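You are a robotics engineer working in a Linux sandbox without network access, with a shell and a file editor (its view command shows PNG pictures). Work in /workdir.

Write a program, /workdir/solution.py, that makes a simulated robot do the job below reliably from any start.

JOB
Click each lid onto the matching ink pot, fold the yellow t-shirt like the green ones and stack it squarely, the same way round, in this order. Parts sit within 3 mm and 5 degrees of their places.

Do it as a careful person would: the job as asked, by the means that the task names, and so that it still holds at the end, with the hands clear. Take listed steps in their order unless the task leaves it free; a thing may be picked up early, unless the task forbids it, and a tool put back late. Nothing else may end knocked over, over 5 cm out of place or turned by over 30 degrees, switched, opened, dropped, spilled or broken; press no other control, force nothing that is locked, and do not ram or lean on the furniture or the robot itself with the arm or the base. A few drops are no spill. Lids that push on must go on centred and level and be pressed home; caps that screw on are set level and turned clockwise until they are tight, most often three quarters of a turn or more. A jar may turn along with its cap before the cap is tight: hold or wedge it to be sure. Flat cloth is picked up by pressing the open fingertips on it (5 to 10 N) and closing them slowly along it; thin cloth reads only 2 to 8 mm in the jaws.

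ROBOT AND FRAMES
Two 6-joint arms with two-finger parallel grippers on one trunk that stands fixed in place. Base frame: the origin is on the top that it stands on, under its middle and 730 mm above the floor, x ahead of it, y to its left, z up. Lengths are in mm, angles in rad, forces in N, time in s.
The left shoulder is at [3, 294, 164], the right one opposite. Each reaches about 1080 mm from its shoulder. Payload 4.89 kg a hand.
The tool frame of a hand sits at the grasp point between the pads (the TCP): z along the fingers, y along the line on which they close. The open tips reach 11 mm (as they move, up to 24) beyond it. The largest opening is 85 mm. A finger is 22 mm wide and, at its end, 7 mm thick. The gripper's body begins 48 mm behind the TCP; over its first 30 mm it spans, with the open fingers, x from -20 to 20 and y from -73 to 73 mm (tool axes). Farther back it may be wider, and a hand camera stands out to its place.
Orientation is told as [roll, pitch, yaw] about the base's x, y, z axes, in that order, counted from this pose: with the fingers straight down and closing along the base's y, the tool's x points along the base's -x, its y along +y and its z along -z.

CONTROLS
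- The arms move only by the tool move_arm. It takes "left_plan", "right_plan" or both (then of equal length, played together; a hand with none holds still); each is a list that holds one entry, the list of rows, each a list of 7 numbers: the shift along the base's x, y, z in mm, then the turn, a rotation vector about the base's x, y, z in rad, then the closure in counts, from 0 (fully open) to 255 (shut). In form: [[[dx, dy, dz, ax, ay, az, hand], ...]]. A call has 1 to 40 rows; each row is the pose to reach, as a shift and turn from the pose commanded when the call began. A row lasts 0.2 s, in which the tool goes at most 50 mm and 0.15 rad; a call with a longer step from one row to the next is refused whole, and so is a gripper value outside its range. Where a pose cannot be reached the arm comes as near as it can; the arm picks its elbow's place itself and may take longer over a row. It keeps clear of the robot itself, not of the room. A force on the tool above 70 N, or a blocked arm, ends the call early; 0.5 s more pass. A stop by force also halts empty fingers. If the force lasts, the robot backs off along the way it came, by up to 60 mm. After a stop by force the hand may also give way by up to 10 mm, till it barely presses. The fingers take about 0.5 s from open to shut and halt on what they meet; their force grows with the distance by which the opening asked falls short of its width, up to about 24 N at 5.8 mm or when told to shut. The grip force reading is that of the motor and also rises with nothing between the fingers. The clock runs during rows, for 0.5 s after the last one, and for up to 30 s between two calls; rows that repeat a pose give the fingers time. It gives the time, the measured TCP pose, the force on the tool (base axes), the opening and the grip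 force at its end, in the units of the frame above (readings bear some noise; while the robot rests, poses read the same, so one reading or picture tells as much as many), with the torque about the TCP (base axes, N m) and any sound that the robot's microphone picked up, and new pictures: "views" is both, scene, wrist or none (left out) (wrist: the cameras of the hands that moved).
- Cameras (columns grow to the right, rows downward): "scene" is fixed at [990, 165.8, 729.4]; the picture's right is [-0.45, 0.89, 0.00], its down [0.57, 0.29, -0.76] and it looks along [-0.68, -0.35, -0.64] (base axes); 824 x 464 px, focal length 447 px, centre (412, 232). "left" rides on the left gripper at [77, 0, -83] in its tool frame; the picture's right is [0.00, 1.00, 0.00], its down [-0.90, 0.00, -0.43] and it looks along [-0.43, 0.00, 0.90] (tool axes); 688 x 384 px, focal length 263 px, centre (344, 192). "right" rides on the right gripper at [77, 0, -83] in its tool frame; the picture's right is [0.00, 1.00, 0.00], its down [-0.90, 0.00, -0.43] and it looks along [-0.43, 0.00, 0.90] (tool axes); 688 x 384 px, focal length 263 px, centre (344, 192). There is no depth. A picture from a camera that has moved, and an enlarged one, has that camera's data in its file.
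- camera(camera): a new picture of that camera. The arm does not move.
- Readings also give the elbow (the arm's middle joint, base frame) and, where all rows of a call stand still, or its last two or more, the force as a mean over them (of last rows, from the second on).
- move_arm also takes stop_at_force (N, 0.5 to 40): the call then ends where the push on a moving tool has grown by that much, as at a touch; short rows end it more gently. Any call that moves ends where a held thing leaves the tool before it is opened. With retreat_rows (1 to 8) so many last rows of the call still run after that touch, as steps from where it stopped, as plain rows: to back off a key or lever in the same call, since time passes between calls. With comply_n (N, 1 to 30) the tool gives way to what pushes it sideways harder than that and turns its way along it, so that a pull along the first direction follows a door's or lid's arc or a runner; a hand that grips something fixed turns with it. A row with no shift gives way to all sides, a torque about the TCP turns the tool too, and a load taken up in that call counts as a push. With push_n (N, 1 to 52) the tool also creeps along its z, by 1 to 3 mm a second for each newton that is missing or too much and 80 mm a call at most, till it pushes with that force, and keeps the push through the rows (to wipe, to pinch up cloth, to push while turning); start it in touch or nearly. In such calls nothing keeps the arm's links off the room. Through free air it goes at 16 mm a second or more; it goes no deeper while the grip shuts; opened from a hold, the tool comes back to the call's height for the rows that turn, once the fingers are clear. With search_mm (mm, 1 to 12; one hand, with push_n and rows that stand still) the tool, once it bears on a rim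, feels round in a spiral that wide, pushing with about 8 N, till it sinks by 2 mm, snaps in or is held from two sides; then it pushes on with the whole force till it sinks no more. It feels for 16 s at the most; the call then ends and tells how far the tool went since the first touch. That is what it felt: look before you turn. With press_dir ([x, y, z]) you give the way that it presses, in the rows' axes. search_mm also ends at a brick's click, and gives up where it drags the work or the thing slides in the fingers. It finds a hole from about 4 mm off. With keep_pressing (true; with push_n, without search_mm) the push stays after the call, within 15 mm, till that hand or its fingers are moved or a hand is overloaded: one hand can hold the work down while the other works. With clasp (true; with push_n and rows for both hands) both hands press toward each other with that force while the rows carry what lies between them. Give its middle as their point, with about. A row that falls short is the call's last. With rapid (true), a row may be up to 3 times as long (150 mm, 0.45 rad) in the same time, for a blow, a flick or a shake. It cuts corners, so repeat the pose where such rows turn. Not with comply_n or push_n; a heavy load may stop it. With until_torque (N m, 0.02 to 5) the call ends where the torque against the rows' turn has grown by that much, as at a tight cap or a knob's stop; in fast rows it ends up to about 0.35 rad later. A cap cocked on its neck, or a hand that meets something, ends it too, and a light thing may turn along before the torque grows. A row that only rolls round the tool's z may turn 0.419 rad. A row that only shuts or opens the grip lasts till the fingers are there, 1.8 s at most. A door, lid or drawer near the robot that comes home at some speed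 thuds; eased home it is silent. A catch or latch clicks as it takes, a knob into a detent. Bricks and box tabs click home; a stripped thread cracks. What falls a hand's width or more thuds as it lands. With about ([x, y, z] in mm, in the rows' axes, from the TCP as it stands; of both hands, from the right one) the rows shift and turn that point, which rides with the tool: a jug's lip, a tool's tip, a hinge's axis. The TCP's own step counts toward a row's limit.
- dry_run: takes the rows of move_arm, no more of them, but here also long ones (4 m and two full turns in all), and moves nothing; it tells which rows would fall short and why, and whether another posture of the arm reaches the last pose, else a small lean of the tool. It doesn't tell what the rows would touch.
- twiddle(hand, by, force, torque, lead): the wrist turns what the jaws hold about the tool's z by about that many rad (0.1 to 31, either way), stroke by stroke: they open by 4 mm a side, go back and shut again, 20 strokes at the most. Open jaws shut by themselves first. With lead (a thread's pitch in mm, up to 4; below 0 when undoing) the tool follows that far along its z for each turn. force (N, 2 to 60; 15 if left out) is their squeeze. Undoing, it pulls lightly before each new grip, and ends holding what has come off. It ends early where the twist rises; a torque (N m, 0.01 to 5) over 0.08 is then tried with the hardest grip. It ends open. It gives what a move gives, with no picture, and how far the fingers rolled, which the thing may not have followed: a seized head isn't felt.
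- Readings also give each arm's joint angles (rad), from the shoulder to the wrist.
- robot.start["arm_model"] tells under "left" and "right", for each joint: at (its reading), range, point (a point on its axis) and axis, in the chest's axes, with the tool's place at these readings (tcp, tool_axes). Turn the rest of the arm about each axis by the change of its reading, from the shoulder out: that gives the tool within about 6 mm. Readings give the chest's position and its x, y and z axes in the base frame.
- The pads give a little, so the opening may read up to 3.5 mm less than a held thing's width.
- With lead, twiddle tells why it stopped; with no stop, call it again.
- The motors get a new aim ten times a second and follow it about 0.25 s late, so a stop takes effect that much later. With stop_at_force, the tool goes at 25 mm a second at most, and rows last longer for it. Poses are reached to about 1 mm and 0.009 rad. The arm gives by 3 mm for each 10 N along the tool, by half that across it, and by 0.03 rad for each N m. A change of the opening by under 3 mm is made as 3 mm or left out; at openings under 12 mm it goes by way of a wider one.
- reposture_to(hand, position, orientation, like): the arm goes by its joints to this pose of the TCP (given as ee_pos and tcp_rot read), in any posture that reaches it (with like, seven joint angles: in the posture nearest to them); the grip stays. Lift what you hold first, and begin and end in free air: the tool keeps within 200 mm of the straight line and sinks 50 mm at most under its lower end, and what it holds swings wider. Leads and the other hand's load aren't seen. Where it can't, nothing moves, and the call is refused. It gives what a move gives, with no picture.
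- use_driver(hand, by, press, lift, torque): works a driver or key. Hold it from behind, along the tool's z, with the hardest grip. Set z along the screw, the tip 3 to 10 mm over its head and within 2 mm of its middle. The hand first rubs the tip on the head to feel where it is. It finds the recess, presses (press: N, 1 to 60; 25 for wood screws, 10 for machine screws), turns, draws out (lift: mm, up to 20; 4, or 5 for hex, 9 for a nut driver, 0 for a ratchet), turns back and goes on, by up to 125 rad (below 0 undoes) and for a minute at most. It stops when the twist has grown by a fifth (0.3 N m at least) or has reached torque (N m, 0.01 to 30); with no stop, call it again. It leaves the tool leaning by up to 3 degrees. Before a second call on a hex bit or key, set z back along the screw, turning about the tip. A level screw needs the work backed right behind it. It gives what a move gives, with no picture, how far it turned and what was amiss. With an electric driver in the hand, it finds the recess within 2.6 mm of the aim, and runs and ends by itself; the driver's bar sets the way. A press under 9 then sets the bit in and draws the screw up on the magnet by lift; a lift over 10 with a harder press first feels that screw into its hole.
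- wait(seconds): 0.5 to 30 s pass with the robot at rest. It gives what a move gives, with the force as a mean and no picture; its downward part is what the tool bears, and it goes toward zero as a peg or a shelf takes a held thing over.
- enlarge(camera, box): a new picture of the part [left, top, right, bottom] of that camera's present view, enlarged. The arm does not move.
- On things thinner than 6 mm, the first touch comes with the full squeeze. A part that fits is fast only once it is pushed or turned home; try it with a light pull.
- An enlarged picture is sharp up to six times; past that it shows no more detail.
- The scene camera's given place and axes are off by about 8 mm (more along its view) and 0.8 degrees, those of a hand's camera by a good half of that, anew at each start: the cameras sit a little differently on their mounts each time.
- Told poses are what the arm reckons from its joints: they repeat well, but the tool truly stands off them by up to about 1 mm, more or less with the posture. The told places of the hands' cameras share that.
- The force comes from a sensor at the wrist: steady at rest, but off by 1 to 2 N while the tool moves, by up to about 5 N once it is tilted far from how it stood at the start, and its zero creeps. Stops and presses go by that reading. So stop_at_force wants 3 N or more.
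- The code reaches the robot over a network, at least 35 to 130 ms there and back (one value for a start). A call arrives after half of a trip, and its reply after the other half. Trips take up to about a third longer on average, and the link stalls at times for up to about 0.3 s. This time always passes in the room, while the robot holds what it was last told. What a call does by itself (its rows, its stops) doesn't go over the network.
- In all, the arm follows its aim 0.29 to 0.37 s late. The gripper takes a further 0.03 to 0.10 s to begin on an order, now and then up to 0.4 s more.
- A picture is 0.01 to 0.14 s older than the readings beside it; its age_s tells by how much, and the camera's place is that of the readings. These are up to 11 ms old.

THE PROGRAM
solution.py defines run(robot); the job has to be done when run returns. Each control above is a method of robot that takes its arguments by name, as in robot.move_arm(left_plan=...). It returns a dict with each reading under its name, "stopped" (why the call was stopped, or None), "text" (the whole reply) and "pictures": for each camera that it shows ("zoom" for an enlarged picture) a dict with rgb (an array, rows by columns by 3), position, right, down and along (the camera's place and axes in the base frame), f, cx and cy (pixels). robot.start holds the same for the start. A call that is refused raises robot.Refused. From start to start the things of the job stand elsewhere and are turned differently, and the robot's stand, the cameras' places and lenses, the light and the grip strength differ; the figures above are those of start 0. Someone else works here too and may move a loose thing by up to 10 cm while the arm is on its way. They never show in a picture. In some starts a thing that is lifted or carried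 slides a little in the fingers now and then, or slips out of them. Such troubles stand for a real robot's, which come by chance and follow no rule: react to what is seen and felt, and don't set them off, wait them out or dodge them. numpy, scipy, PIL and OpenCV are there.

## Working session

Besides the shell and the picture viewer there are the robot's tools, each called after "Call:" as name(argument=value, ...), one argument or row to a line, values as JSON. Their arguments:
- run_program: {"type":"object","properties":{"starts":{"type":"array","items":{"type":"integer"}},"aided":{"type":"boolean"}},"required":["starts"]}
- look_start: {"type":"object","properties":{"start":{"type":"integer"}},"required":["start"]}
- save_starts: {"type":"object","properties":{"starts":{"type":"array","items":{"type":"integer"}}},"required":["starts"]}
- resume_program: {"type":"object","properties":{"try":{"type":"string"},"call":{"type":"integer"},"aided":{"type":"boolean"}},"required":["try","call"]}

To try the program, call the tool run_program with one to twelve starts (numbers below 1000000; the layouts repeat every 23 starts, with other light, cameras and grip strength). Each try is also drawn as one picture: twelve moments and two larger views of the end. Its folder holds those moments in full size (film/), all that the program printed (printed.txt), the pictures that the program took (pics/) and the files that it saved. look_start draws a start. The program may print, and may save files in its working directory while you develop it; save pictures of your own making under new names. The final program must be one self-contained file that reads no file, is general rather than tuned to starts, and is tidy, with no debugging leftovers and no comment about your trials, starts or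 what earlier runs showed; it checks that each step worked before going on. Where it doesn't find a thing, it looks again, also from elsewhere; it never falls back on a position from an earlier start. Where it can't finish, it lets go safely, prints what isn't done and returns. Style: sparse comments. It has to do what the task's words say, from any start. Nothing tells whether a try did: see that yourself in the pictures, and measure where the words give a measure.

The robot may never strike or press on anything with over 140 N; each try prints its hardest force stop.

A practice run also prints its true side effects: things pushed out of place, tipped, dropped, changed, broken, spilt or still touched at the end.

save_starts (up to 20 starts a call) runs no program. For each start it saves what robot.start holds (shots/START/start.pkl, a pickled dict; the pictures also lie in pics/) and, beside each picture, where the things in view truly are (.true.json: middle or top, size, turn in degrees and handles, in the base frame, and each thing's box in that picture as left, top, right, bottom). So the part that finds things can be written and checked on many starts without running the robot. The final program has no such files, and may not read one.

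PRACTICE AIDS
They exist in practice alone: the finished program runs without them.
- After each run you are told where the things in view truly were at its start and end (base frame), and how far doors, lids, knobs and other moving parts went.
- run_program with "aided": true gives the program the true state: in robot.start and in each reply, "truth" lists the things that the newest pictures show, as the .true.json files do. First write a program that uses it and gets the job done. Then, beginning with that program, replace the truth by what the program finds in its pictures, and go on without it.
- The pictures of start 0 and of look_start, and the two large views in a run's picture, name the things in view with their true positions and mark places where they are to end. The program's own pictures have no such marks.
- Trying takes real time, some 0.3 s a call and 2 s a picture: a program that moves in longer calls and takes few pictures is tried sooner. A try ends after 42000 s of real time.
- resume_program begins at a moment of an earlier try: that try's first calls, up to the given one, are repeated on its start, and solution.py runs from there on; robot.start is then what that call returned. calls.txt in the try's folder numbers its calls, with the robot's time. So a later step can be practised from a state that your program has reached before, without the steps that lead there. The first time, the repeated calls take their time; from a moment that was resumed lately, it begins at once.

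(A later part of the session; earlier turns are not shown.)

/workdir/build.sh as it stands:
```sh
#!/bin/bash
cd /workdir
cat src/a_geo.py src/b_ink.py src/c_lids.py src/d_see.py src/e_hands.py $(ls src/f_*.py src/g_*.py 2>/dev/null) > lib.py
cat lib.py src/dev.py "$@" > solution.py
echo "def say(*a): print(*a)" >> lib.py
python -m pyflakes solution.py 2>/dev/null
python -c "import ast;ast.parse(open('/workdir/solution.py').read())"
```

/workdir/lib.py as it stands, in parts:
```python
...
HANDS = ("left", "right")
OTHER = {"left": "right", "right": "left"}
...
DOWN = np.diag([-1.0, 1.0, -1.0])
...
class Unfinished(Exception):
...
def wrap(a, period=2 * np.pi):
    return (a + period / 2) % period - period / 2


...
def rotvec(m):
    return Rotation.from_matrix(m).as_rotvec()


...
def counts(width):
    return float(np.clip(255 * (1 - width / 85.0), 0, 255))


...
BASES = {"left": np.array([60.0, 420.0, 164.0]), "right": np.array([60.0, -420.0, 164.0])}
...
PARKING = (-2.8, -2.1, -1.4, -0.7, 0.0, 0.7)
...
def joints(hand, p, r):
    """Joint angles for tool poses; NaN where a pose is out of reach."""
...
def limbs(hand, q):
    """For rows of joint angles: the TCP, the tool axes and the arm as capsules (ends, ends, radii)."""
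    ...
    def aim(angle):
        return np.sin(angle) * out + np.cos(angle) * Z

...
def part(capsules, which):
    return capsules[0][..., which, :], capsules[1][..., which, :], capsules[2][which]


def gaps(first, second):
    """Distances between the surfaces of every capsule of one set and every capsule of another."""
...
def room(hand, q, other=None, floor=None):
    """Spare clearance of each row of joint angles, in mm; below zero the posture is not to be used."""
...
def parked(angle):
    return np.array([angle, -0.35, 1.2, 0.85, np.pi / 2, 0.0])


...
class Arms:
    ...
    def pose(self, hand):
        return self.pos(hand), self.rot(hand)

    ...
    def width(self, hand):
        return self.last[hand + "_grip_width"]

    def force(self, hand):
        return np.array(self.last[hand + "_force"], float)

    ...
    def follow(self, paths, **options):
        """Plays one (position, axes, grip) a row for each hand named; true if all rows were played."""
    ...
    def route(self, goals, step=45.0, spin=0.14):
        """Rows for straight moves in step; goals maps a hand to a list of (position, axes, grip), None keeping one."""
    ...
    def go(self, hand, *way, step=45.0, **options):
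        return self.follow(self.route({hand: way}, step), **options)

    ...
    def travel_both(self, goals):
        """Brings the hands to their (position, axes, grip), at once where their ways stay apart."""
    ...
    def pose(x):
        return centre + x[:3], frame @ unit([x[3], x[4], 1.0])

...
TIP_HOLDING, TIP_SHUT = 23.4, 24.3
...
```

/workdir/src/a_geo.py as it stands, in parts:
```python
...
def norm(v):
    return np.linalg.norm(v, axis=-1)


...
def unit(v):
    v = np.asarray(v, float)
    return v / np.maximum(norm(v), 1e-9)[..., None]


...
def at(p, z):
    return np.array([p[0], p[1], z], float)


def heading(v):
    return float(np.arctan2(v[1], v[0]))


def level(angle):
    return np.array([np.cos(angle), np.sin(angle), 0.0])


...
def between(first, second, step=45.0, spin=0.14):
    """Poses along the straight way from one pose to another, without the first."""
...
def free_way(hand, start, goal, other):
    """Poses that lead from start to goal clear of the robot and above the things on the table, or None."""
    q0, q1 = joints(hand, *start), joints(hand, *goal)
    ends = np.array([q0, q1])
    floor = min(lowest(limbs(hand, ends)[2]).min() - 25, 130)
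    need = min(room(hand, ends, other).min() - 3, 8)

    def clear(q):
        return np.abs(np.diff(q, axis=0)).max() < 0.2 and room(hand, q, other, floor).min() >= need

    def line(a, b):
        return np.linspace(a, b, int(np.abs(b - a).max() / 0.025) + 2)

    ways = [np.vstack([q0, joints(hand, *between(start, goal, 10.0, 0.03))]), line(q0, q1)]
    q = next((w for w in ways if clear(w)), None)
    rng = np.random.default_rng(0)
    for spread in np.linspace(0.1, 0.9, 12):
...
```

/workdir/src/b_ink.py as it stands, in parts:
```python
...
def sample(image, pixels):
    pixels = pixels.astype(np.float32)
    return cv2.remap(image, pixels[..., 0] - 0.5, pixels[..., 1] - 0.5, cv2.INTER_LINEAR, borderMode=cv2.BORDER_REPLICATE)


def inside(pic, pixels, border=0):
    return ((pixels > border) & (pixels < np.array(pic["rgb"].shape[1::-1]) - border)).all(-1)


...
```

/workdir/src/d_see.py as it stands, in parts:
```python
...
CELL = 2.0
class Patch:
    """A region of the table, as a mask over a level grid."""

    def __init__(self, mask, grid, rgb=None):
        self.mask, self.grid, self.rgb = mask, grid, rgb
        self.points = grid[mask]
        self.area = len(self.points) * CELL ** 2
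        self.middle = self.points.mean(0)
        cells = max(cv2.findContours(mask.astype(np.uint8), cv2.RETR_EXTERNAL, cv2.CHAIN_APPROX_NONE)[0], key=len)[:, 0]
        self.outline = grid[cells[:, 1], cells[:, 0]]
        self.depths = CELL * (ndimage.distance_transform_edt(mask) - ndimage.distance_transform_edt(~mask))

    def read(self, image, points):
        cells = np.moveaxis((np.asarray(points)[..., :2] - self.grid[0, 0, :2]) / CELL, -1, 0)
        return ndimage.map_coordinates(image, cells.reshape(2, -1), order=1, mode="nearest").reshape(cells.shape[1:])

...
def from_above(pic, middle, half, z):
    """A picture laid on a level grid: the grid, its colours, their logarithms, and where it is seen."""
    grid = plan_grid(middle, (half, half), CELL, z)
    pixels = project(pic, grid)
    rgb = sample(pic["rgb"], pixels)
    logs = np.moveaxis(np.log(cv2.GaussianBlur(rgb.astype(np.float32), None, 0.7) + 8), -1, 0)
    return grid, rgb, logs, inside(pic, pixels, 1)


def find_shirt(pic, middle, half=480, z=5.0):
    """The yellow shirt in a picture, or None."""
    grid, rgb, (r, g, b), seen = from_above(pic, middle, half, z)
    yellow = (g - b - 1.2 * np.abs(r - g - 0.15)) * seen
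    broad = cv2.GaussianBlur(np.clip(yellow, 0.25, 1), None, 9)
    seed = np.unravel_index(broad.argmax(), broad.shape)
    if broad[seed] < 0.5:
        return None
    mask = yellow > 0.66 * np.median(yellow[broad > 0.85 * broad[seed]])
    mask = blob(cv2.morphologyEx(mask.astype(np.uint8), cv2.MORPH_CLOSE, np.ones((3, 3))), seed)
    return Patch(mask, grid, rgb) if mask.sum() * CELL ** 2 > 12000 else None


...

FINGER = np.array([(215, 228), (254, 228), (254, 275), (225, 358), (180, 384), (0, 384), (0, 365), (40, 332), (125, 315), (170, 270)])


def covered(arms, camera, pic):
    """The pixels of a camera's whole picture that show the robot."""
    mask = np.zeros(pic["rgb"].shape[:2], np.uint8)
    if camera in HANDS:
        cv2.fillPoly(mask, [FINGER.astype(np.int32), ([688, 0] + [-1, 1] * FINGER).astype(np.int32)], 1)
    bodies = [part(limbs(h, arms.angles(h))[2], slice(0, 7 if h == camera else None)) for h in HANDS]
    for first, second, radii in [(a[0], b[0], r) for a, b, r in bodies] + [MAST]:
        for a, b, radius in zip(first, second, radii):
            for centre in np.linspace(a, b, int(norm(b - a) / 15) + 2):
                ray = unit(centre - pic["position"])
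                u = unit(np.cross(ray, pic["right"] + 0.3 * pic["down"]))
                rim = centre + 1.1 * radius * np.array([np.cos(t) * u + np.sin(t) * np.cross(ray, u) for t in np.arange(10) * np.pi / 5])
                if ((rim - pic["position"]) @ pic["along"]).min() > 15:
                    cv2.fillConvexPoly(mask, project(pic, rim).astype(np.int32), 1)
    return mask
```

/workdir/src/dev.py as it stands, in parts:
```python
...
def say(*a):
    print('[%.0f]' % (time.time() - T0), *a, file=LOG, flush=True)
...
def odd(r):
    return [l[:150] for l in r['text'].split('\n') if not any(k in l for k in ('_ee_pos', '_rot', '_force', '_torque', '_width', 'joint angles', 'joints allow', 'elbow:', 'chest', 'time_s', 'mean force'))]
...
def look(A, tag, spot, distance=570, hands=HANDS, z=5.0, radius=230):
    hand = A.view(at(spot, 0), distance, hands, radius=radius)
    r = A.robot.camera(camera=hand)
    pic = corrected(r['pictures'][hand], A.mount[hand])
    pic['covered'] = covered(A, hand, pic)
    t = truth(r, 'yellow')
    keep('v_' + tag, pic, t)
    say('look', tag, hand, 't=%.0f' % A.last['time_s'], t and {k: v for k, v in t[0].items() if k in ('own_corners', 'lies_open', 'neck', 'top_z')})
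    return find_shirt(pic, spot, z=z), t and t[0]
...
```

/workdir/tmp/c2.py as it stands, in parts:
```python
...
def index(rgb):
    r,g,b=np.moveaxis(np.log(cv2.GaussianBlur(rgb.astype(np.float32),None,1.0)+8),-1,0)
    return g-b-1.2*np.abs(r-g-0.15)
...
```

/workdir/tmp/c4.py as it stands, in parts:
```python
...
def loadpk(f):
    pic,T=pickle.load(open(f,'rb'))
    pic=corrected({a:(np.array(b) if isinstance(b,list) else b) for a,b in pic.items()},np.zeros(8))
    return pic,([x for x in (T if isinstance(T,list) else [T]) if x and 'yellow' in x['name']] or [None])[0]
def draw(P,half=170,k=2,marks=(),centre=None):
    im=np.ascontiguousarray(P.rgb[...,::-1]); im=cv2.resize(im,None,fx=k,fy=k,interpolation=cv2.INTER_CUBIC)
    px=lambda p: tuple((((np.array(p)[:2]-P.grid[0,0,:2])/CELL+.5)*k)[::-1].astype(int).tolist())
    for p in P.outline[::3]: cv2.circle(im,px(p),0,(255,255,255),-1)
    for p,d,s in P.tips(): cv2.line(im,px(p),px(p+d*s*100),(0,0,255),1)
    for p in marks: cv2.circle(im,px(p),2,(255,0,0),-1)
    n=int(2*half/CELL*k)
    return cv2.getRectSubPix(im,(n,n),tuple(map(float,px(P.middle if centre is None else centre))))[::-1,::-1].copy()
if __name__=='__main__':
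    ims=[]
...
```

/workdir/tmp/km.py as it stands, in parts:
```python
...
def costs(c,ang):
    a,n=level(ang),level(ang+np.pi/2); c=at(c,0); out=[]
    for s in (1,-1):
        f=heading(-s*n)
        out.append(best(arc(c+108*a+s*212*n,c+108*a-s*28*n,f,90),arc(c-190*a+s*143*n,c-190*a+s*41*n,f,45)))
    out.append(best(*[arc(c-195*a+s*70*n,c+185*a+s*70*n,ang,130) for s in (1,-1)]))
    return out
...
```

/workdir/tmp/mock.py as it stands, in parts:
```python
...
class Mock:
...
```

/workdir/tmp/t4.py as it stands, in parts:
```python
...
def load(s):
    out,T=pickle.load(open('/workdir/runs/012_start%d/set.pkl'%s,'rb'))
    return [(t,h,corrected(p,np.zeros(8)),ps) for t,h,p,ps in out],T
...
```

View /workdir/tmp/a.png

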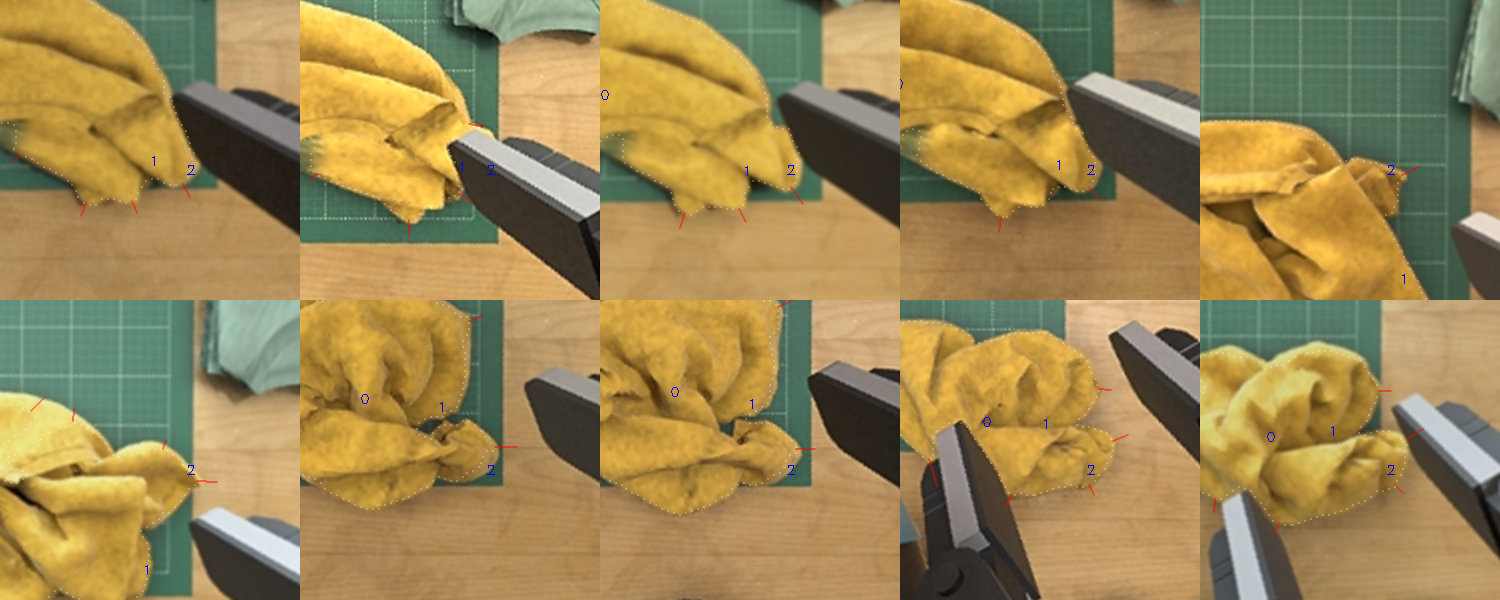

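```bash
cd /workdir
python - <<'E'
s=open('/workdir/src/a_geo.py').read()
s=s.replace('''    ends = np.array([q0, q1])
''','''    ends = np.array([q0, q1])
    if np.isnan(q1).any():
        return None
    if np.isnan(q0).any():
        return between(start, goal)
''')
open('/workdir/src/a_geo.py','w').write(s)

s=open('/workdir/src/d_see.py').read()
s=s.replace('''    return grid, rgb, logs, inside(pic, pixels, 1)
''','''    seen = inside(pic, pixels, 1)
    if "robot" in pic:
        seen &= sample(pic["robot"], pixels) == 0
    return grid, rgb, logs, seen
''')
s=s.replace('''    def __init__(self, mask, grid, rgb=None):
        self.mask, self.grid, self.rgb = mask, grid, rgb
''','''    def __init__(self, mask, grid, rgb, seen):
        self.mask, self.grid, self.rgb = mask, grid, rgb
        self.cut = CELL * (ndimage.binary_dilation(mask) & ~mask & ~ndimage.binary_erosion(seen)).sum()
''')
s=s.replace("Patch(mask, grid, rgb)","Patch(mask, grid, rgb, seen)")
s=s.replace("def covered(","def robot_pixels(")
s=s.replace('''FINGER =''','''SHAPE = np.array([(44, -8), (130, 32), (228, 115), (180, 185), (158, 172), (160, 435)], float)
CUFF, HEM = SHAPE[2], SHAPE[5]


class Lie:
    """A shirt's own axes: across from its middle line, and down from its neck toward its hem."""

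    def __init__(self, neck, angle):
        self.neck, self.angle, self.down, self.left = at(neck, 0), angle, level(angle), level(angle + np.pi / 2)

    def spot(self, across, down):
        return self.neck + np.multiply.outer(across, self.left) + np.multiply.outer(down, self.down)

    def local(self, points):
        return (points - self.neck) @ self.left, (points - self.neck) @ self.down


class Body:
    """The lower end of the shirt, found as a U in its outline, and the marks that can be told from it."""

    def __init__(self, shirt):
        across, up = np.meshgrid(np.arange(-196, 197, 4.0), np.arange(-36, 181, 4.0))
        depth = np.minimum(HEM[0] - 3 - np.abs(across), up)
        inner, outer = (depth > 2) & (depth < 30), depth < -6
        template = (inner / inner.sum() - outer / outer.sum()).astype(np.float32)
        x, y = np.meshgrid(np.arange(-360, 361, 4.0), np.arange(-360, 361, 4.0))
        self.fit = -1.0
        for angle in np.arange(90) * np.pi / 45:
            grid = Lie(shirt.middle, angle).spot(x, -y)
            match = cv2.matchTemplate((shirt.depth(grid) > 0).astype(np.float32), template, cv2.TM_CCORR)
            row, column = np.unravel_index(match.argmax(), match.shape)
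            if match[row, column] > self.fit:
                self.fit, lie = match[row, column], Lie(grid[row + 9, column + 49] - HEM[1] * level(angle), angle)
        edge = shirt.outline * [1, 1, 0]
        across, down = lie.local(edge)
        self.hem = {s: edge[np.argmax(s * across + down - 999 * (s * across > HEM[0] + 30))] for s in (1, -1)}
        hull = edge[cv2.convexHull(np.round(edge[:, :2]).astype(np.int32), returnPoints=False)[:, 0]]
        hull = cv2.approxPolyDP(hull[:, :2].astype(np.float32), 1.5, True)[:, 0]
        hull = np.c_[hull, np.zeros(len(hull))]
        tops = [(a + b) / 2 for a, b in zip(hull, np.roll(hull, 1, 0))
                if 60 < norm(b - a) < 120 and abs(unit(b - a) @ lie.left) > 0.9 and lie.local((a + b) / 2)[1] < down.min() + 25]
        self.collar = bool(tops)
        top = tops[0] if tops else lie.spot(np.median(across[down < down.min() + 20]), down.min())
        middle = (self.hem[1] + self.hem[-1]) / 2
        self.lie = Lie(top + 8 * unit(middle - top), heading(middle - top)) if tops else lie
        self.length = norm(middle - top) - 8
        across, down = self.lie.local(edge)
        self.cuff = {s: edge[np.argmax(s * across - 0.25 * down - 999 * (down > 240))] for s in (1, -1)}
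        r, g, b = np.log(shirt.rgb[shirt.depths > 8] + 8.0).T
        self.print = CELL ** 2 * (g - r > np.median(g - r) + 0.14).sum()


FINGER =''',1)
open('/workdir/src/d_see.py','w').write(s)
E
grep -n "def sample" -A6 src/b_ink.py; sed -i "s/pic\['covered'\] = covered(/pic['robot'] = robot_pixels(/" src/dev.py; ./build.sh src/x3.py; cd tmp; cat > bd.py <<'E'
from c4 import *
import time
def bd(files,cols=6,half=290,k=0.85):
    ims=[]
    for f in files:
        pic,t=loadpk(f); P=find_shirt(pic,t['centre'] if t else [480,-230,0]); t0=time.time(); B=Body(P)
        im=draw(P,half=half,k=1,marks=[*B.hem.values(),*B.cuff.values(),B.lie.neck]+list(B.lie.spot(0*np.arange(9),np.arange(9)*50.)))
        cv2.putText(im,f.split('/')[-2][:3]+'_'+f.split('start')[-1].replace('/v_',' ')[:-4],(3,14),0,.45,(255,255,255),1)
        cv2.putText(im,'%.2f L%d c%d p%d A%d'%(B.fit,B.length,B.collar,B.print,P.area/1000),(3,half-6),0,.5,(255,255,255),1)
        ims.append(cv2.resize(im,None,fx=k,fy=k,interpolation=cv2.INTER_AREA))
    print(time.time()-t0)
    while len(ims)%cols: ims.append(0*ims[0])
    cv2.imwrite('a.png',np.vstack([np.hstack(ims[i:i+cols]) for i in range(0,len(ims),cols)]))
if __name__=='__main__': bd(sys.argv[1:])
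E
python bd.py ../runs/020_start*/v_{2,3}.pkl ../runs/019_start{2,12}/v_2.pkl ../runs/021*/v_{1,side0,side1}.pkl ../runs/022*/v_1.pkl ../runs/020_start{1,17}/v_1.pkl
```

```text
27:def sample(image, pixels):
28-    pixels = pixels.astype(np.float32)
29-    return cv2.remap(image, pixels[..., 0] - 0.5, pixels[..., 1] - 0.5, cv2.INTER_LINEAR, borderMode=cv2.BORDER_REPLICATE)
30-
31-
32-def inside(pic, pixels, border=0):
33-    return ((pixels > border) & (pixels < np.array(pic["rgb"].shape[1::-1]) - border)).all(-1)
0.4323887825012207
```

View /workdir/tmp/a.png

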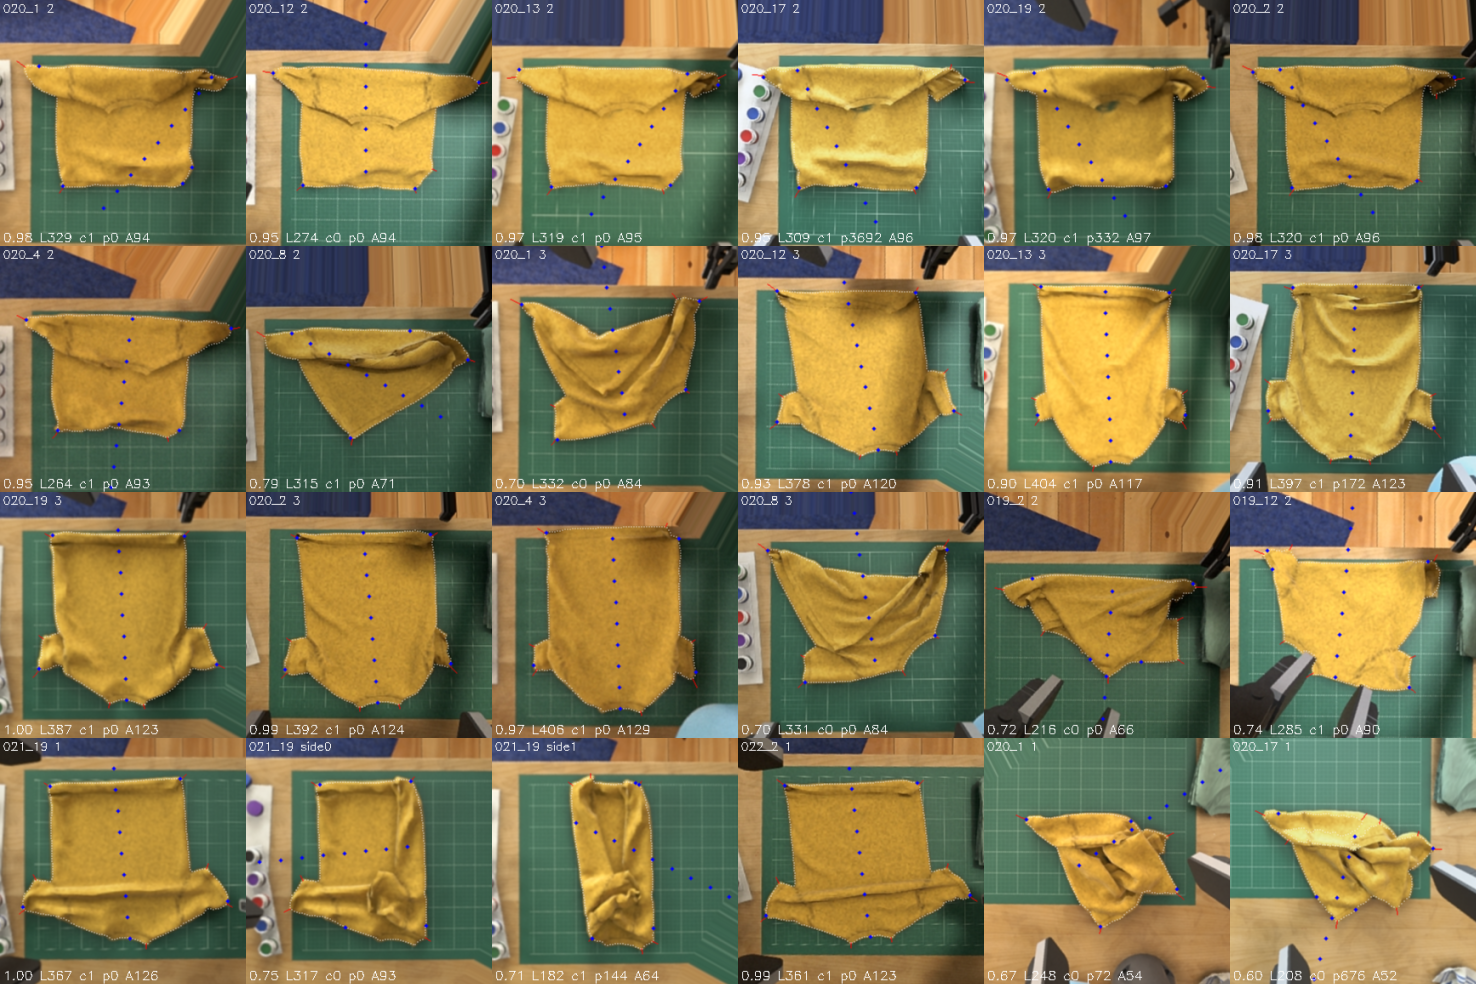

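```bash
cd /workdir && python - <<'E'
s=open('/workdir/src/d_see.py').read()
old=s[s.index("        tops = [(a + b)"):s.index("        self.collar =")]
s=s.replace(old,'''        tops = [(a + b) / 2 for a, b in zip(hull, np.roll(hull, 1, 0)) if 60 < norm(b - a) < 120 and abs(unit(b - a) @ lie.left) > 0.9]
        tops = [p for p in tops if abs(lie.local(p)[0]) < 70 and lie.local(p)[1] < min(down.min() + 25, 100)]
''')
s=s.replace("(g - r > np.median(g - r) + 0.14).sum()","((g - r > np.median(g - r) + 0.14) & (r < np.median(r) - 0.1)).sum()")
s=s.replace("self.length = norm(middle - top) - 8","self.length = (middle - top) @ self.lie.down - 8")
open('/workdir/src/d_see.py','w').write(s)
E
cat > src/e_hands.py <<'E'


# ---------------------------------------------------------------- handling cloth
# A stop on a hand's way is (x, y, z, facing, tilt): where the fingertips are, the direction along which they close,
# and how far the fingers point back against that direction. A style is (flip, pitch at the pinch, pitch afterwards).

PITCHES = (0, -0.3, 0.3, -0.6, 0.6, -0.85, 0.85)
STYLES = np.array([(flip, a, b) for flip in (0, 1) for a in PITCHES for b in PITCHES if abs(a - b) < 0.7])


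def stop(point, z, facing, tilt=0.0):
    return np.array([point[0], point[1], z, facing, tilt], float)


def arc(start, end, facing, rise, z, tilt):
    """The stops that take an edge over a crease."""
    return [stop(start + (end - start) * (1 - np.cos(np.pi * u)) / 2, rise * np.sin(np.pi * u) + z * u, facing, tilt * u)
            for u in np.linspace(0, 1, 7)]


def along(stops, steps):
    return np.stack([np.interp(steps, np.arange(len(stops)), column) for column in np.transpose(stops)], 1)


def cloth_poses(stops, flip, pitch):
    """Tool poses for stops; a pitch above zero points the fingers to the right of the facing."""
    stops = np.asarray(stops, float)
    facing, tilt, pitch, flip = np.broadcast_arrays(stops[..., 3], stops[..., 4], pitch, flip)
    euler = np.stack([-pitch, -tilt, facing - np.pi / 2], -1).reshape(-1, 3)
    r = Rotation.from_euler("yxz", euler).as_matrix().reshape(facing.shape + (3, 3)) @ DOWN
    corner = np.clip(pitch / 0.3, -1, 1)[..., None] * 6 * r[..., 0]
    p = stops[..., :3] - TIP_SHUT * r[..., 2] - corner + 5 * np.abs(np.sin(pitch))[..., None] * Z
    return p, r * np.where(flip[..., None, None] > 0, [-1.0, -1.0, 1.0], 1.0)


def jaw_shift(r, facing, width, sweep):
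    """How a hand has to stand off when open, so that its lower tip keeps its height and, with sweep, one tip its place."""
    shorter = (TIP_SHUT + 32.4 - np.sqrt(57 ** 2 - (width / 2 - 6) ** 2)) * r[:, 2]
    ahead = width / 2 * r[:, 1] * np.sign(r[:, 1] @ level(facing))
    return at(shorter - sweep * ahead, shorter[2] + abs(ahead[2]))


def style_costs(hand, stops, inward):
    """For each style, the joint angles along a way that begins with a pinch, and what it costs."""
    steps = np.arange(0, len(stops) - 0.9, 0.5)
    pitch = STYLES[:, 1:2] + (STYLES[:, 2:] - STYLES[:, 1:2]) * np.clip((steps - 1) / min(3, len(stops) - 3), 0, 1)
    q = joints(hand, *cloth_poses(along(stops, steps), STYLES[:, :1], pitch))
    cost = np.full(len(STYLES), np.inf)
    fit = np.nan_to_num(np.abs(np.diff(q, axis=1)).max((1, 2)), nan=9) < 2.2
    if fit.any():
        spare = room(hand, q[fit].reshape(-1, 6)).reshape(fit.sum(), -1).min(1)
        cost[fit] = np.where(spare > -4, (np.maximum(20 - spare, 0) / 12) ** 2, np.inf)
    return q, cost + 4 * STYLES[:, 1] ** 2 + 2 * (STYLES[:, 2] - inward) ** 2


class Pinch:
    """One or both hands on the cloth, from the choice of their postures to letting go."""

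    def __init__(self, arms, ways, opening=38.0, sweep=1.0, inward=0.0):
        self.arms, self.ways, self.hands = arms, {h: np.array(way) for h, way in ways.items()}, list(ways)
        self.opening, self.sweep = opening, sweep
        self.cost, self.style, self.parking, self.now, self.gone = np.inf, {}, None, {}, 0
        found = {}
        for hand, way in self.ways.items():
            toward = self.ways.get(OTHER[hand], way)[-1, :2] - way[-1, :2]
            above = way[0] + [*(-sweep * opening / 2 * level(way[0, 3])[:2]), 80, 0, 0]
            after = way[-1] + [*(40 * np.sign(way[-1, 4]) * level(way[-1, 3])[:2]), 70, 0, 0]
            q, cost = style_costs(hand, np.vstack([above, way, after]), inward * np.sign(toward @ level(way[-1, 3] - np.pi / 2)[:2]))
            for angles in (angles for which, angles in arms.refused if which == hand):
                cost = cost + 5 * np.exp(-(np.nan_to_num(norm(q - angles), nan=9).min(1) / 0.25) ** 2)
            cost = cost + 0.05 * np.nan_to_num(np.abs(q[:, 0] - arms.angles(hand)).sum(1))
            found[hand] = [(cost[k], k, q[k]) for k in np.argsort(cost)[:20] if np.isfinite(cost[k])]
            if not found[hand]:
                return
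        hand, other = self.hands[0], OTHER[self.hands[0]]
        partners = found.get(other, [(0, None, arms.angles(other))] + [(0.4, a, parked(a)) for a in PARKING])
        first = [(cost, k, part(limbs(hand, q)[2], slice(1, None))) for cost, k, q in found[hand]]
        second = [(cost, k, limbs(other, q)[2]) for cost, k, q in partners]
        for (a, k, body), (b, j, beside) in sorted(((a, b) for a in first for b in second), key=lambda ab: ab[0][0] + ab[1][0]):
            if a + b >= self.cost:
                break
            spare = gaps(body, beside).min() - 24
            cost = a + b + (max(20 - spare, 0) / 12) ** 2
            if spare > -4 and cost < self.cost:
                self.cost, self.style = cost, {hand: STYLES[k]}
                if other in ways:
                    self.style[other] = STYLES[j]
                else:
                    self.parking = j

    def poses(self, hand, stops, gone):
        flip, pitch, later = self.style[hand]
        return cloth_poses(stops, flip, pitch + (later - pitch) * np.clip(gone / min(3, len(self.ways[hand]) - 1), 0, 1))

    def take(self, push=7.0, depth=8.0):
        """Presses the open fingertips on the cloth and shuts them along it; true if every hand holds some."""
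        arms = self.arms
        if not self.style:
            return False
        poses = {h: self.poses(h, self.ways[h][0], 0) for h in self.hands}
        n = int(np.ceil(self.opening / 11))
        widths = np.r_[[self.opening] * 2, np.linspace(self.opening, 0, n + 1), 0]
        shifts = {h: [jaw_shift(poses[h][1], self.ways[h][0, 3], w, self.sweep) for w in widths] for h in self.hands}
        above = {h: (p + shifts[h][0] + 75 * Z, r, counts(self.opening)) for h, (p, r) in poses.items()}
        if self.parking is not None:
            spot, axes, _ = limbs(OTHER[self.hands[0]], parked(self.parking))
            above[OTHER[self.hands[0]]] = (spot[0], axes[0], None)
        if not arms.travel_both(above):
            return False
        self.now = {h: self.ways[h][0] for h in self.hands}
        down = {h: [(above[h][0] + (depth + z - 75) * Z,) for z in (18, 0)] for h in self.hands}
        if arms.follow(arms.route(down, 30)):
            arms.follow({h: [(arms.aim[h][0] + shift - shifts[h][0], arms.aim[h][1], counts(w)) for shift, w in zip(shifts[h][1:], widths)]
                         for h in self.hands}, push_n=push, press_dir=[0.0, 0.0, -1.0])
        say('pinch', {h: (self.style[h], self.tips(h), arms.width(h)) for h in self.hands}, odd(arms.last))  # dev
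        return self.holding()

    def holding(self):
        return all(1.0 < self.arms.width(h) < 30 and self.arms.grip[h] > 250 for h in self.hands)

    def move(self, ways=None, step=40.0, ramp=3, **options):
        """Goes through stops, by default the planned ones, easing in and out; true if the cloth is still held."""
        ways = {h: np.vstack([self.now[h], self.ways[h][1:] if ways is None else ways[h]]) for h in self.hands}
        count = len(ways[self.hands[0]])
        fine = np.linspace(0, count - 1, 8 * count - 7)
        legs = []
        for hand, way in ways.items():
            p, r = self.poses(hand, along(way, fine), self.gone + fine)
            legs += [norm(np.diff(p, axis=0)) / step, norm(rotvec(r[1:] @ r[:-1].transpose(0, 2, 1))) / 0.135]
        clock = np.r_[0, np.cumsum(np.max(legs, 0) + 1e-6)]
        n = 1
        while (pace := np.minimum(np.minimum(np.arange(n) + 1, n - np.arange(n)) / ramp, 1)).sum() < clock[-1]:
            n += 1
        steps = np.interp(np.cumsum(pace) / pace.sum() * clock[-1], clock, fine)
        rows = {h: [(*pose, 255.0) for pose in zip(*self.poses(h, along(way, steps), self.gone + steps))] for h, way in ways.items()}
        lead = self.arms.route({h: [path[0]] for h, path in rows.items()})
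        done = self.arms.follow({h: lead[h] + path[1:] for h, path in rows.items()}, **options)
        self.gone += count - 1
        self.now = {h: way[-1] if done else stop(self.tips(h), self.tips(h)[2], *way[-1, 3:]) for h, way in ways.items()}
        say('move', done, {h: (self.tips(h), self.arms.width(h), self.arms.force(h)) for h in self.hands}, odd(self.arms.last))  # dev
        return done and self.holding()

    def tips(self, hand):
        p, r = self.arms.pose(hand)
        flip, _, pitch = self.style[hand]
        return p + TIP_SHUT * r[:, 2] + (1 - 2 * flip) * np.clip(pitch / 0.3, -1, 1) * 6 * r[:, 0]

    def release(self, opening=26.0, floor=0.0, slide=40.0):
        """Opens, and draws the lower finger out from under the cloth."""
        arms, ways = self.arms, {}
        for hand, (*_, facing, tilt) in self.now.items():
            p, r = arms.aim[hand]
            low = (p + TIP_SHUT * r[:, 2])[2] - (opening / 2 + 7) * abs(r[2, 1]) - 11 * abs(r[2, 0])
            p = p + max(0.0, floor + 2 - low) * Z
            away = slide * np.sign(tilt) * level(facing)
            ways[hand] = [(p, r, counts(opening)), (p, r), (p + away + 0.15 * slide * Z, r), (p + away + 70 * Z, r)]
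        if ways:
            arms.follow(arms.route(ways, 25))
        self.now = {}


def pinch(arms, *ways, hands=HANDS, **options):
    """The better way to share one or two ways between the hands."""
    orders = [(h,) for h in hands] if len(ways) == 1 else [HANDS, HANDS[::-1]]
    return min((Pinch(arms, dict(zip(order, ways)), **options) for order in orders), key=lambda choice: choice.cost)
E
cat > src/f_shirt.py <<'E'


# ---------------------------------------------------------------- the shirt's ways

def lay_ways(picks, facing, end, angle, over, hang, span):
    """Two hands' stops that lift the cloth by two points and draw it out over the table toward an end.

    With over, the hands go on across where the cloth lay, which turns it over."""
    d, middle = level(angle), at(np.mean(picks, 0), 0)
    later = facing + wrap(angle + np.pi * (not over) - facing)
    apart = min(norm(picks[0] - picks[1]) / 2, span / 2 - 40)
    start = end - (hang + 55) * d
    ways = []
    for pick in picks:
        side, sign = np.sign((pick - middle) @ level(facing + np.pi / 2)), 1 if over else -1
        first, across = side * level(facing + np.pi / 2), side * level(later + np.pi / 2)
        mid = (facing + later) / 2
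        ways.append([stop(pick, 0, facing), stop((pick + middle + apart * first) / 2, 0.45 * hang, facing),
                     stop((middle + start) / 2 + side * apart * level(mid + np.pi / 2), hang + 20, mid, 0.15 * sign),
                     stop(start + apart * across, hang + 30, later, 0.3 * sign),
                     *(stop(start + s * d + span / 2 * across, z, later, t * sign)
                       for s, z, t in ((0, hang + 30, 0.3), (35, hang - 5, 0.3), (110, hang - 55, 0.3), (hang + 55, 12, 0.6)))])
    return ways


def sleeve_ways(lie, cuffs):
    """Stops that draw both sleeves out flat."""
    ways = []
    for s in (1, -1):
        facing = heading(-s * lie.left)
        start, end = (p - 28 * s * lie.left + 10 * lie.down for p in (cuffs[s], lie.spot(s * CUFF[0], CUFF[1])))
        ways.append([stop(start, 0, facing), stop((2 * start + end) / 3, 6, facing, -0.15), stop(end, 6, facing, -0.45)])
    return ways


def side_ways(lie, s, cuff, hem, half, z=14.0):
    """Stops that fold one side in along a line so far from the middle."""
    ways = []
    for p, height in ((cuff - 32 * s * lie.left + 8 * lie.down, z), (hem - 26 * s * lie.left - 16 * lie.down, 11.0)):
        reach = s * lie.local(p)[0] - half
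        ways.append(arc(p, p - (2 * reach - 2) * s * lie.left, heading(-s * lie.left), 0.75 * reach + 6, height, 0.6))
    return ways


def half_ways(lie, length, half, collar):
    """Stops that fold the strip in two, by its collar end or by its hem."""
    start, end = (48.0, length - 48 + 12) if collar else (length - 32, 32 + 14.0)
    facing = lie.angle + np.pi * (not collar)
    return [arc(lie.spot(s * (half - 27), start), lie.spot(s * (half - 27), end), facing, 135, 24, 0.6) for s in (1, -1)]


def stack_ways(edge, inward, length, top, goal, onward, over, bite, tilt):
    """One hand's choices of stops that take the folded shirt by an edge and draw it out on the pile.

    The edge is to come down at the goal, with the rest lying onward from it."""
    hang, facing = length - bite, heading(inward)
    p = edge + bite * inward
    far = goal + length * onward
    ways = []
    for later in heading(-onward if over else onward) + np.array([-2, 0, 2]) * np.pi:
        if abs(later - facing) < 4.3:
            sign = 1 if over else -1
            lifted = p + 0.8 * hang * inward
            ways.append([stop(p, 0, facing, tilt), stop(p + 0.25 * hang * inward, 0.6 * hang, facing, tilt / 2),
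                         stop(lifted, hang + top + 30, facing), stop((lifted + far) / 2, hang + top + 50, (facing + later) / 2),
                         stop(far + 12 * onward, hang + top + 35, later), stop(far - 8 * onward, hang + top + 8, later),
                         stop(far - 0.5 * hang * onward, 0.75 * hang + top + 10, later, 0.3 * sign),
                         stop(far - 0.85 * hang * onward, 0.4 * hang + top + 10, later, 0.6 * sign),
                         stop(far - hang * onward, top + 16, later, 0.75 * sign)])
    return ways


class Table:
    """Where cloth may lie: on and behind the mat, clear of the pile, the pots and the robot."""

    def __init__(self, mat, pile, pots):
        middle, angle, self.length, self.width = mat
        angle += np.pi / 2 if level(angle + np.pi / 2) @ (middle - BASES["right"] / 2) > 0 else -np.pi / 2
        self.axes, self.pile, self.pots = Lie(middle, angle), pile, np.array(pots).reshape(-1, 3)

    def clearance(self, points):
        across, ahead = self.axes.local(points)
        u, v = (np.abs(x) - half for x, half in zip(self.pile.lie.local(points), (self.pile.width / 2, self.pile.length / 2)))
        spare = [self.width / 2 + 25 - ahead, ahead + self.width / 2 + 260, self.length / 2 + 35 - across, self.length / 2 + 60 + across,
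                 np.hypot(np.maximum(u, 0), np.maximum(v, 0)) + np.minimum(np.maximum(u, v), 0) - 15, norm(points[..., :2]) - 75]
        spare += [norm((points - base)[..., :2]) - 100 for base in BASES.values()]
        spare += [norm((points - pot)[..., :2]) - 50 for pot in self.pots]
        return np.min(spare, 0)

    def places(self, shape, grips):
        """Lies in which a shape is clear and both arms are likely to reach some points, the best first."""
        offsets = np.stack(np.meshgrid(np.arange(-160, 181, 20.0), np.arange(-260, 121, 20.0)), -1).reshape(-1, 2)
        middles = self.axes.spot(*offsets.T)
        found = []
        for angle in self.axes.angle + np.arange(24) * np.pi / 12:
            lie = Lie(-shape[:, 1].mean() * level(angle), angle)
            spare = self.clearance(middles[:, None] + lie.spot(*shape.T)).min(1)
            points = (middles[:, None] + lie.spot(*grips.T))[..., :2]
            reach = np.stack([norm(points - base[:2]) for base in BASES.values()] + [norm(points) + 60])
            cost = (np.maximum(25 - spare, 0) / 18) ** 2 + ((np.maximum(360 - reach, 0) / 110) ** 2).sum(0).max(1)
            cost += ((np.maximum(reach[:2] - 780, 0) / 160) ** 2).sum(0).max(1)
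            cost[spare < -5] = np.inf
            for _ in range(3):
                k = cost.argmin()
                if np.isfinite(cost[k]):
                    found.append((cost[k], Lie(middles[k] + lie.neck, angle)))
                cost[norm(middles - middles[k]) < 45] = np.inf
        return sorted(found, key=lambda place: place[0])


def both_sides(points):
    points = along(np.array(points, float), np.arange(0, len(points) - 0.9, 1 / 3))
    return np.vstack([points, points * [-1, 1]])
E
./build.sh src/x3.py; cd tmp; cat > pl.py <<'E'
from mock import *
import time
L=pickle.load(open('layouts.pkl','rb'))
class Pile: pass
def table(s):
    l=L[s]; p=Pile(); p.lie=Lie(*l['pile']); p.width,p.length=189,229
    c,a=l['strip']; return Table(l['mat'],p,[c+52*k*level(a) for k in range(-2,3)])
A=Arms(Mock(2))
def steps(lie):
    cuffs={s:lie.spot(s*200,110) for s in (1,-1)}
    out=[pinch(A,*sleeve_ways(lie,cuffs)).cost]
    out+=[pinch(A,*side_ways(lie,s,lie.spot(s*CUFF[0],CUFF[1]),lie.spot(s*HEM[0],HEM[1]),93)).cost for s in (1,-1)]
    out+=[pinch(A,*half_ways(lie,435,93,c),inward=0.3).cost for c in (0,1)]
    picks=[lie.spot(s*144,200.) for s in (1,-1)]
    w=lay_ways(picks,lie.angle,lie.spot(0,405.),lie.angle,True,405,288)
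    out.append(pinch(A,*[x[3:] for x in w],inward=0.3).cost)
    return out
if __name__=='__main__':
  for s in eval(sys.argv[1]):
    T=table(s); t=time.time()
    P=T.places(both_sides(np.vstack([SHAPE,[0,435]])),both_sides([(200,125),(135,420)]))
    print('==',s,len(P),time.time()-t); seen={}
    for c,lie in P:
        a=round(np.degrees(wrap(lie.angle)))
        if a in seen or len(seen)>=int(sys.argv[2]): continue
        seen[a]=1
        print('  %.1f'%c,a,lie.neck[:2].round(),'/'.join('%.0f'%v if v<99 else '-' for v in steps(lie)),end=';' if len(seen)%3 else '\n')
    print()
E
python pl.py "[0,3,10,20]" 12 > o1.txt & python pl.py "[5,15,1,8]" 12 > o2.txt; wait; cat o1.txt o2.txt
```

```text
== 0 65 0.12407112121582031
  1.6 15 [ 127. -240.] 1/1/1/-/12/6;  2.7 0 [ 141. -210.] 1/4/4/-/5/1;  3.2 -150 [ 541. -133.] 0/-/-/-/-/-
  3.3 -75 [304.  -3.] 0/1/5/-/-/-;  3.5 30 [ 147. -327.] 1/0/0/-/-/-;  3.6 -60 [237.  -3.] 1/5/-/5/-/-
  3.6 75 [ 304. -437.] 6/2/1/-/-/-;  3.6 165 [ 561. -240.] 0/-/-/3/4/7;  3.6 90 [ 354. -403.] 6/2/1/-/6/-
  3.7 -135 [491. -53.] 0/4/-/-/-/-;  3.8 150 [ 541. -327.] 0/-/-/-/3/-;  3.8 135 [ 511. -387.] 3/-/3/-/3/-

== 3 66 0.12124204635620117
  1.3 14 [ 148. -245.] 1/0/1/-/-/2;  1.9 29 [ 146. -312.] 1/0/0/-/-/-;  2.4 -1 [ 162. -215.] 1/-/-/11/4/1
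  3.0 44 [ 196. -392.] 3/1/0/-/-/-;  3.0 -76 [348.   9.] 0/0/1/-/-/-;  3.2 -151 [ 563. -144.] 0/-/-/-/-/-
  3.6 119 [ 469. -427.] -/-/3/-/-/-;  3.6 134 [ 529. -417.] 1/-/4/-/2/-;  3.6 179 [ 609. -161.] 0/3/2/3/3/-
  3.6 74 [ 342. -444.] -/1/1/-/7/-;  3.7 -61 [261. -29.] 2/4/-/-/-/-;  3.7 149 [ 561. -337.] 0/-/8/-/2/-

== 10 63 0.12711811065673828
  1.4 16 [ 129. -250.] 1/1/1/-/13/5;  2.1 1 [ 162. -199.] 1/1/1/11/3/1;  2.3 31 [ 150. -336.] 1/0/0/-/-/-
  2.7 -74 [324.   9.] 0/1/2/-/-/-;  2.7 -149 [ 562. -119.] 0/-/-/-/-/-;  3.0 61 [ 241. -426.] -/1/1/-/-/-
  3.1 -59 [237. -11.] 1/5/-/4/-/-;  3.2 76 [ 328. -424.] 4/1/1/-/10/-;  3.2 46 [ 181. -376.] 4/1/0/-/-/-
  3.2 166 [ 582. -225.] 0/-/2/2/3/-;  3.2 136 [ 514. -393.] 2/-/5/-/3/-;  3.3 151 [ 564. -312.] 0/-/3/-/-/-

== 20 65 0.13949894905090332
  1.0 15 [ 165. -256.] 0/1/1/-/-/1;  1.6 30 [ 185. -343.] 0/0/0/-/-/-;  2.0 0 [ 199. -206.] 1/-/2/10/3/0
  2.3 45 [ 215. -403.] 3/1/0/-/-/-;  2.3 -75 [362.   1.] 0/0/2/-/-/-;  2.4 -150 [ 599. -109.] 0/7/5/-/-/3
  2.7 -60 [275. -19.] 2/1/-/-/-/-;  2.8 135 [ 569. -383.] 1/-/1/-/2/-;  2.8 120 [ 489. -433.] -/5/1/-/-/-
  2.9 60 [ 275. -433.] 10/1/1/-/-/-;  3.0 150 [ 599. -343.] 0/-/-/-/1/-;  3.1 -90 [412.   7.] 0/1/4/8/-/-

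== 5 64 0.12261223793029785
  0.7 45 [ 288. -279.] 0/0/0/-/1/1;  1.0 30 [ 201. -267.] 0/0/0/-/6/0;  1.3 60 [ 300. -366.] 1/0/0/-/-/-
  2.4 -165 [611. -64.] 0/1/1/-/-/-;  2.4 -150 [592.  11.] 0/1/0/1/-/-;  2.4 -135 [590.  51.] 0/0/0/2/-/-
  2.7 -75 [318.  16.] 0/1/3/-/-/-;  2.8 -105 [503.  44.] 0/0/1/4/-/-;  2.9 120 [ 507. -352.] -/7/1/-/1/-
  3.2 -90 [397.  23.] 0/1/4/7/-/-;  3.2 15 [ 139. -235.] 1/0/1/-/12/3;  3.6 -180 [ 604. -156.] 0/4/2/3/4/-

== 15 70 0.1316227912902832
  0.6 -29 [184.  68.] 5/0/1/-/1/3;  1.0 -44 [228.  95.] 4/0/1/5/-/-;  1.0 16 [ 125. -122.] 3/0/0/-/-/-
  1.0 46 [ 247. -221.] 0/0/0/-/1/1;  1.1 -119 [504. 115.] 0/1/0/2/-/-;  1.1 31 [ 174. -196.] 1/0/0/-/3/2
  1.2 -104 [428. 162.] 0/0/1/3/-/-;  1.2 106 [ 421. -282.] 1/1/0/-/3/-;  1.3 -14 [123.   6.] -/1/1/-/1/1
  1.4 121 [ 495. -234.] 4/0/0/-/7/-;  1.5 166 [ 569. -129.] 0/0/0/2/1/2;  1.6 -179 [589. -65.] 0/1/0/-/5/2

== 1 68 0.13246989250183105
  0.9 15 [ 217. -250.] 0/0/1/-/3/0;  1.4 30 [ 237. -337.] 0/0/2/-/-/1;  1.8 0 [ 231. -220.] 0/-/5/-/3/0
  2.0 120 [ 541. -447.] 3/1/0/-/-/-;  2.2 135 [ 621. -397.] 0/-/0/-/-/-;  2.3 45 [ 267. -397.] 1/0/0/-/-/-
  2.3 90 [ 464. -413.] 4/1/0/-/3/-;  2.4 -150 [ 651. -123.] 0/-/4/-/-/-;  2.4 -75 [414. -13.] 1/0/2/-/-/-
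  2.4 -60 [327. -13.] 3/0/-/-/-/-;  2.5 150 [ 651. -337.] 0/4/1/-/1/-;  2.5 105 [ 494. -447.] -/5/1/-/-/-

== 8 72 0.13284850120544434
  0.9 15 [ 204. -269.] 0/0/2/-/5/0;  1.5 30 [ 244. -356.] 0/1/5/-/-/1;  1.6 0 [ 238. -199.] 0/4/2/-/2/0
  1.8 135 [ 608. -396.] 0/-/0/-/-/-;  1.9 45 [ 254. -396.] 2/0/0/-/-/-;  1.9 120 [ 528. -426.] -/1/0/-/-/-
  1.9 165 [ 758. -249.] 0/0/0/-/1/-;  2.1 150 [ 678. -336.] 0/3/1/-/2/-;  2.3 -150 [ 638. -122.] 0/7/4/-/-/3
  2.3 90 [ 531. -432.] -/0/0/-/3/-;  2.4 -60 [354. -32.] 4/0/-/-/-/-;  2.4 -75 [401. -12.] 1/0/2/-/-/-
```

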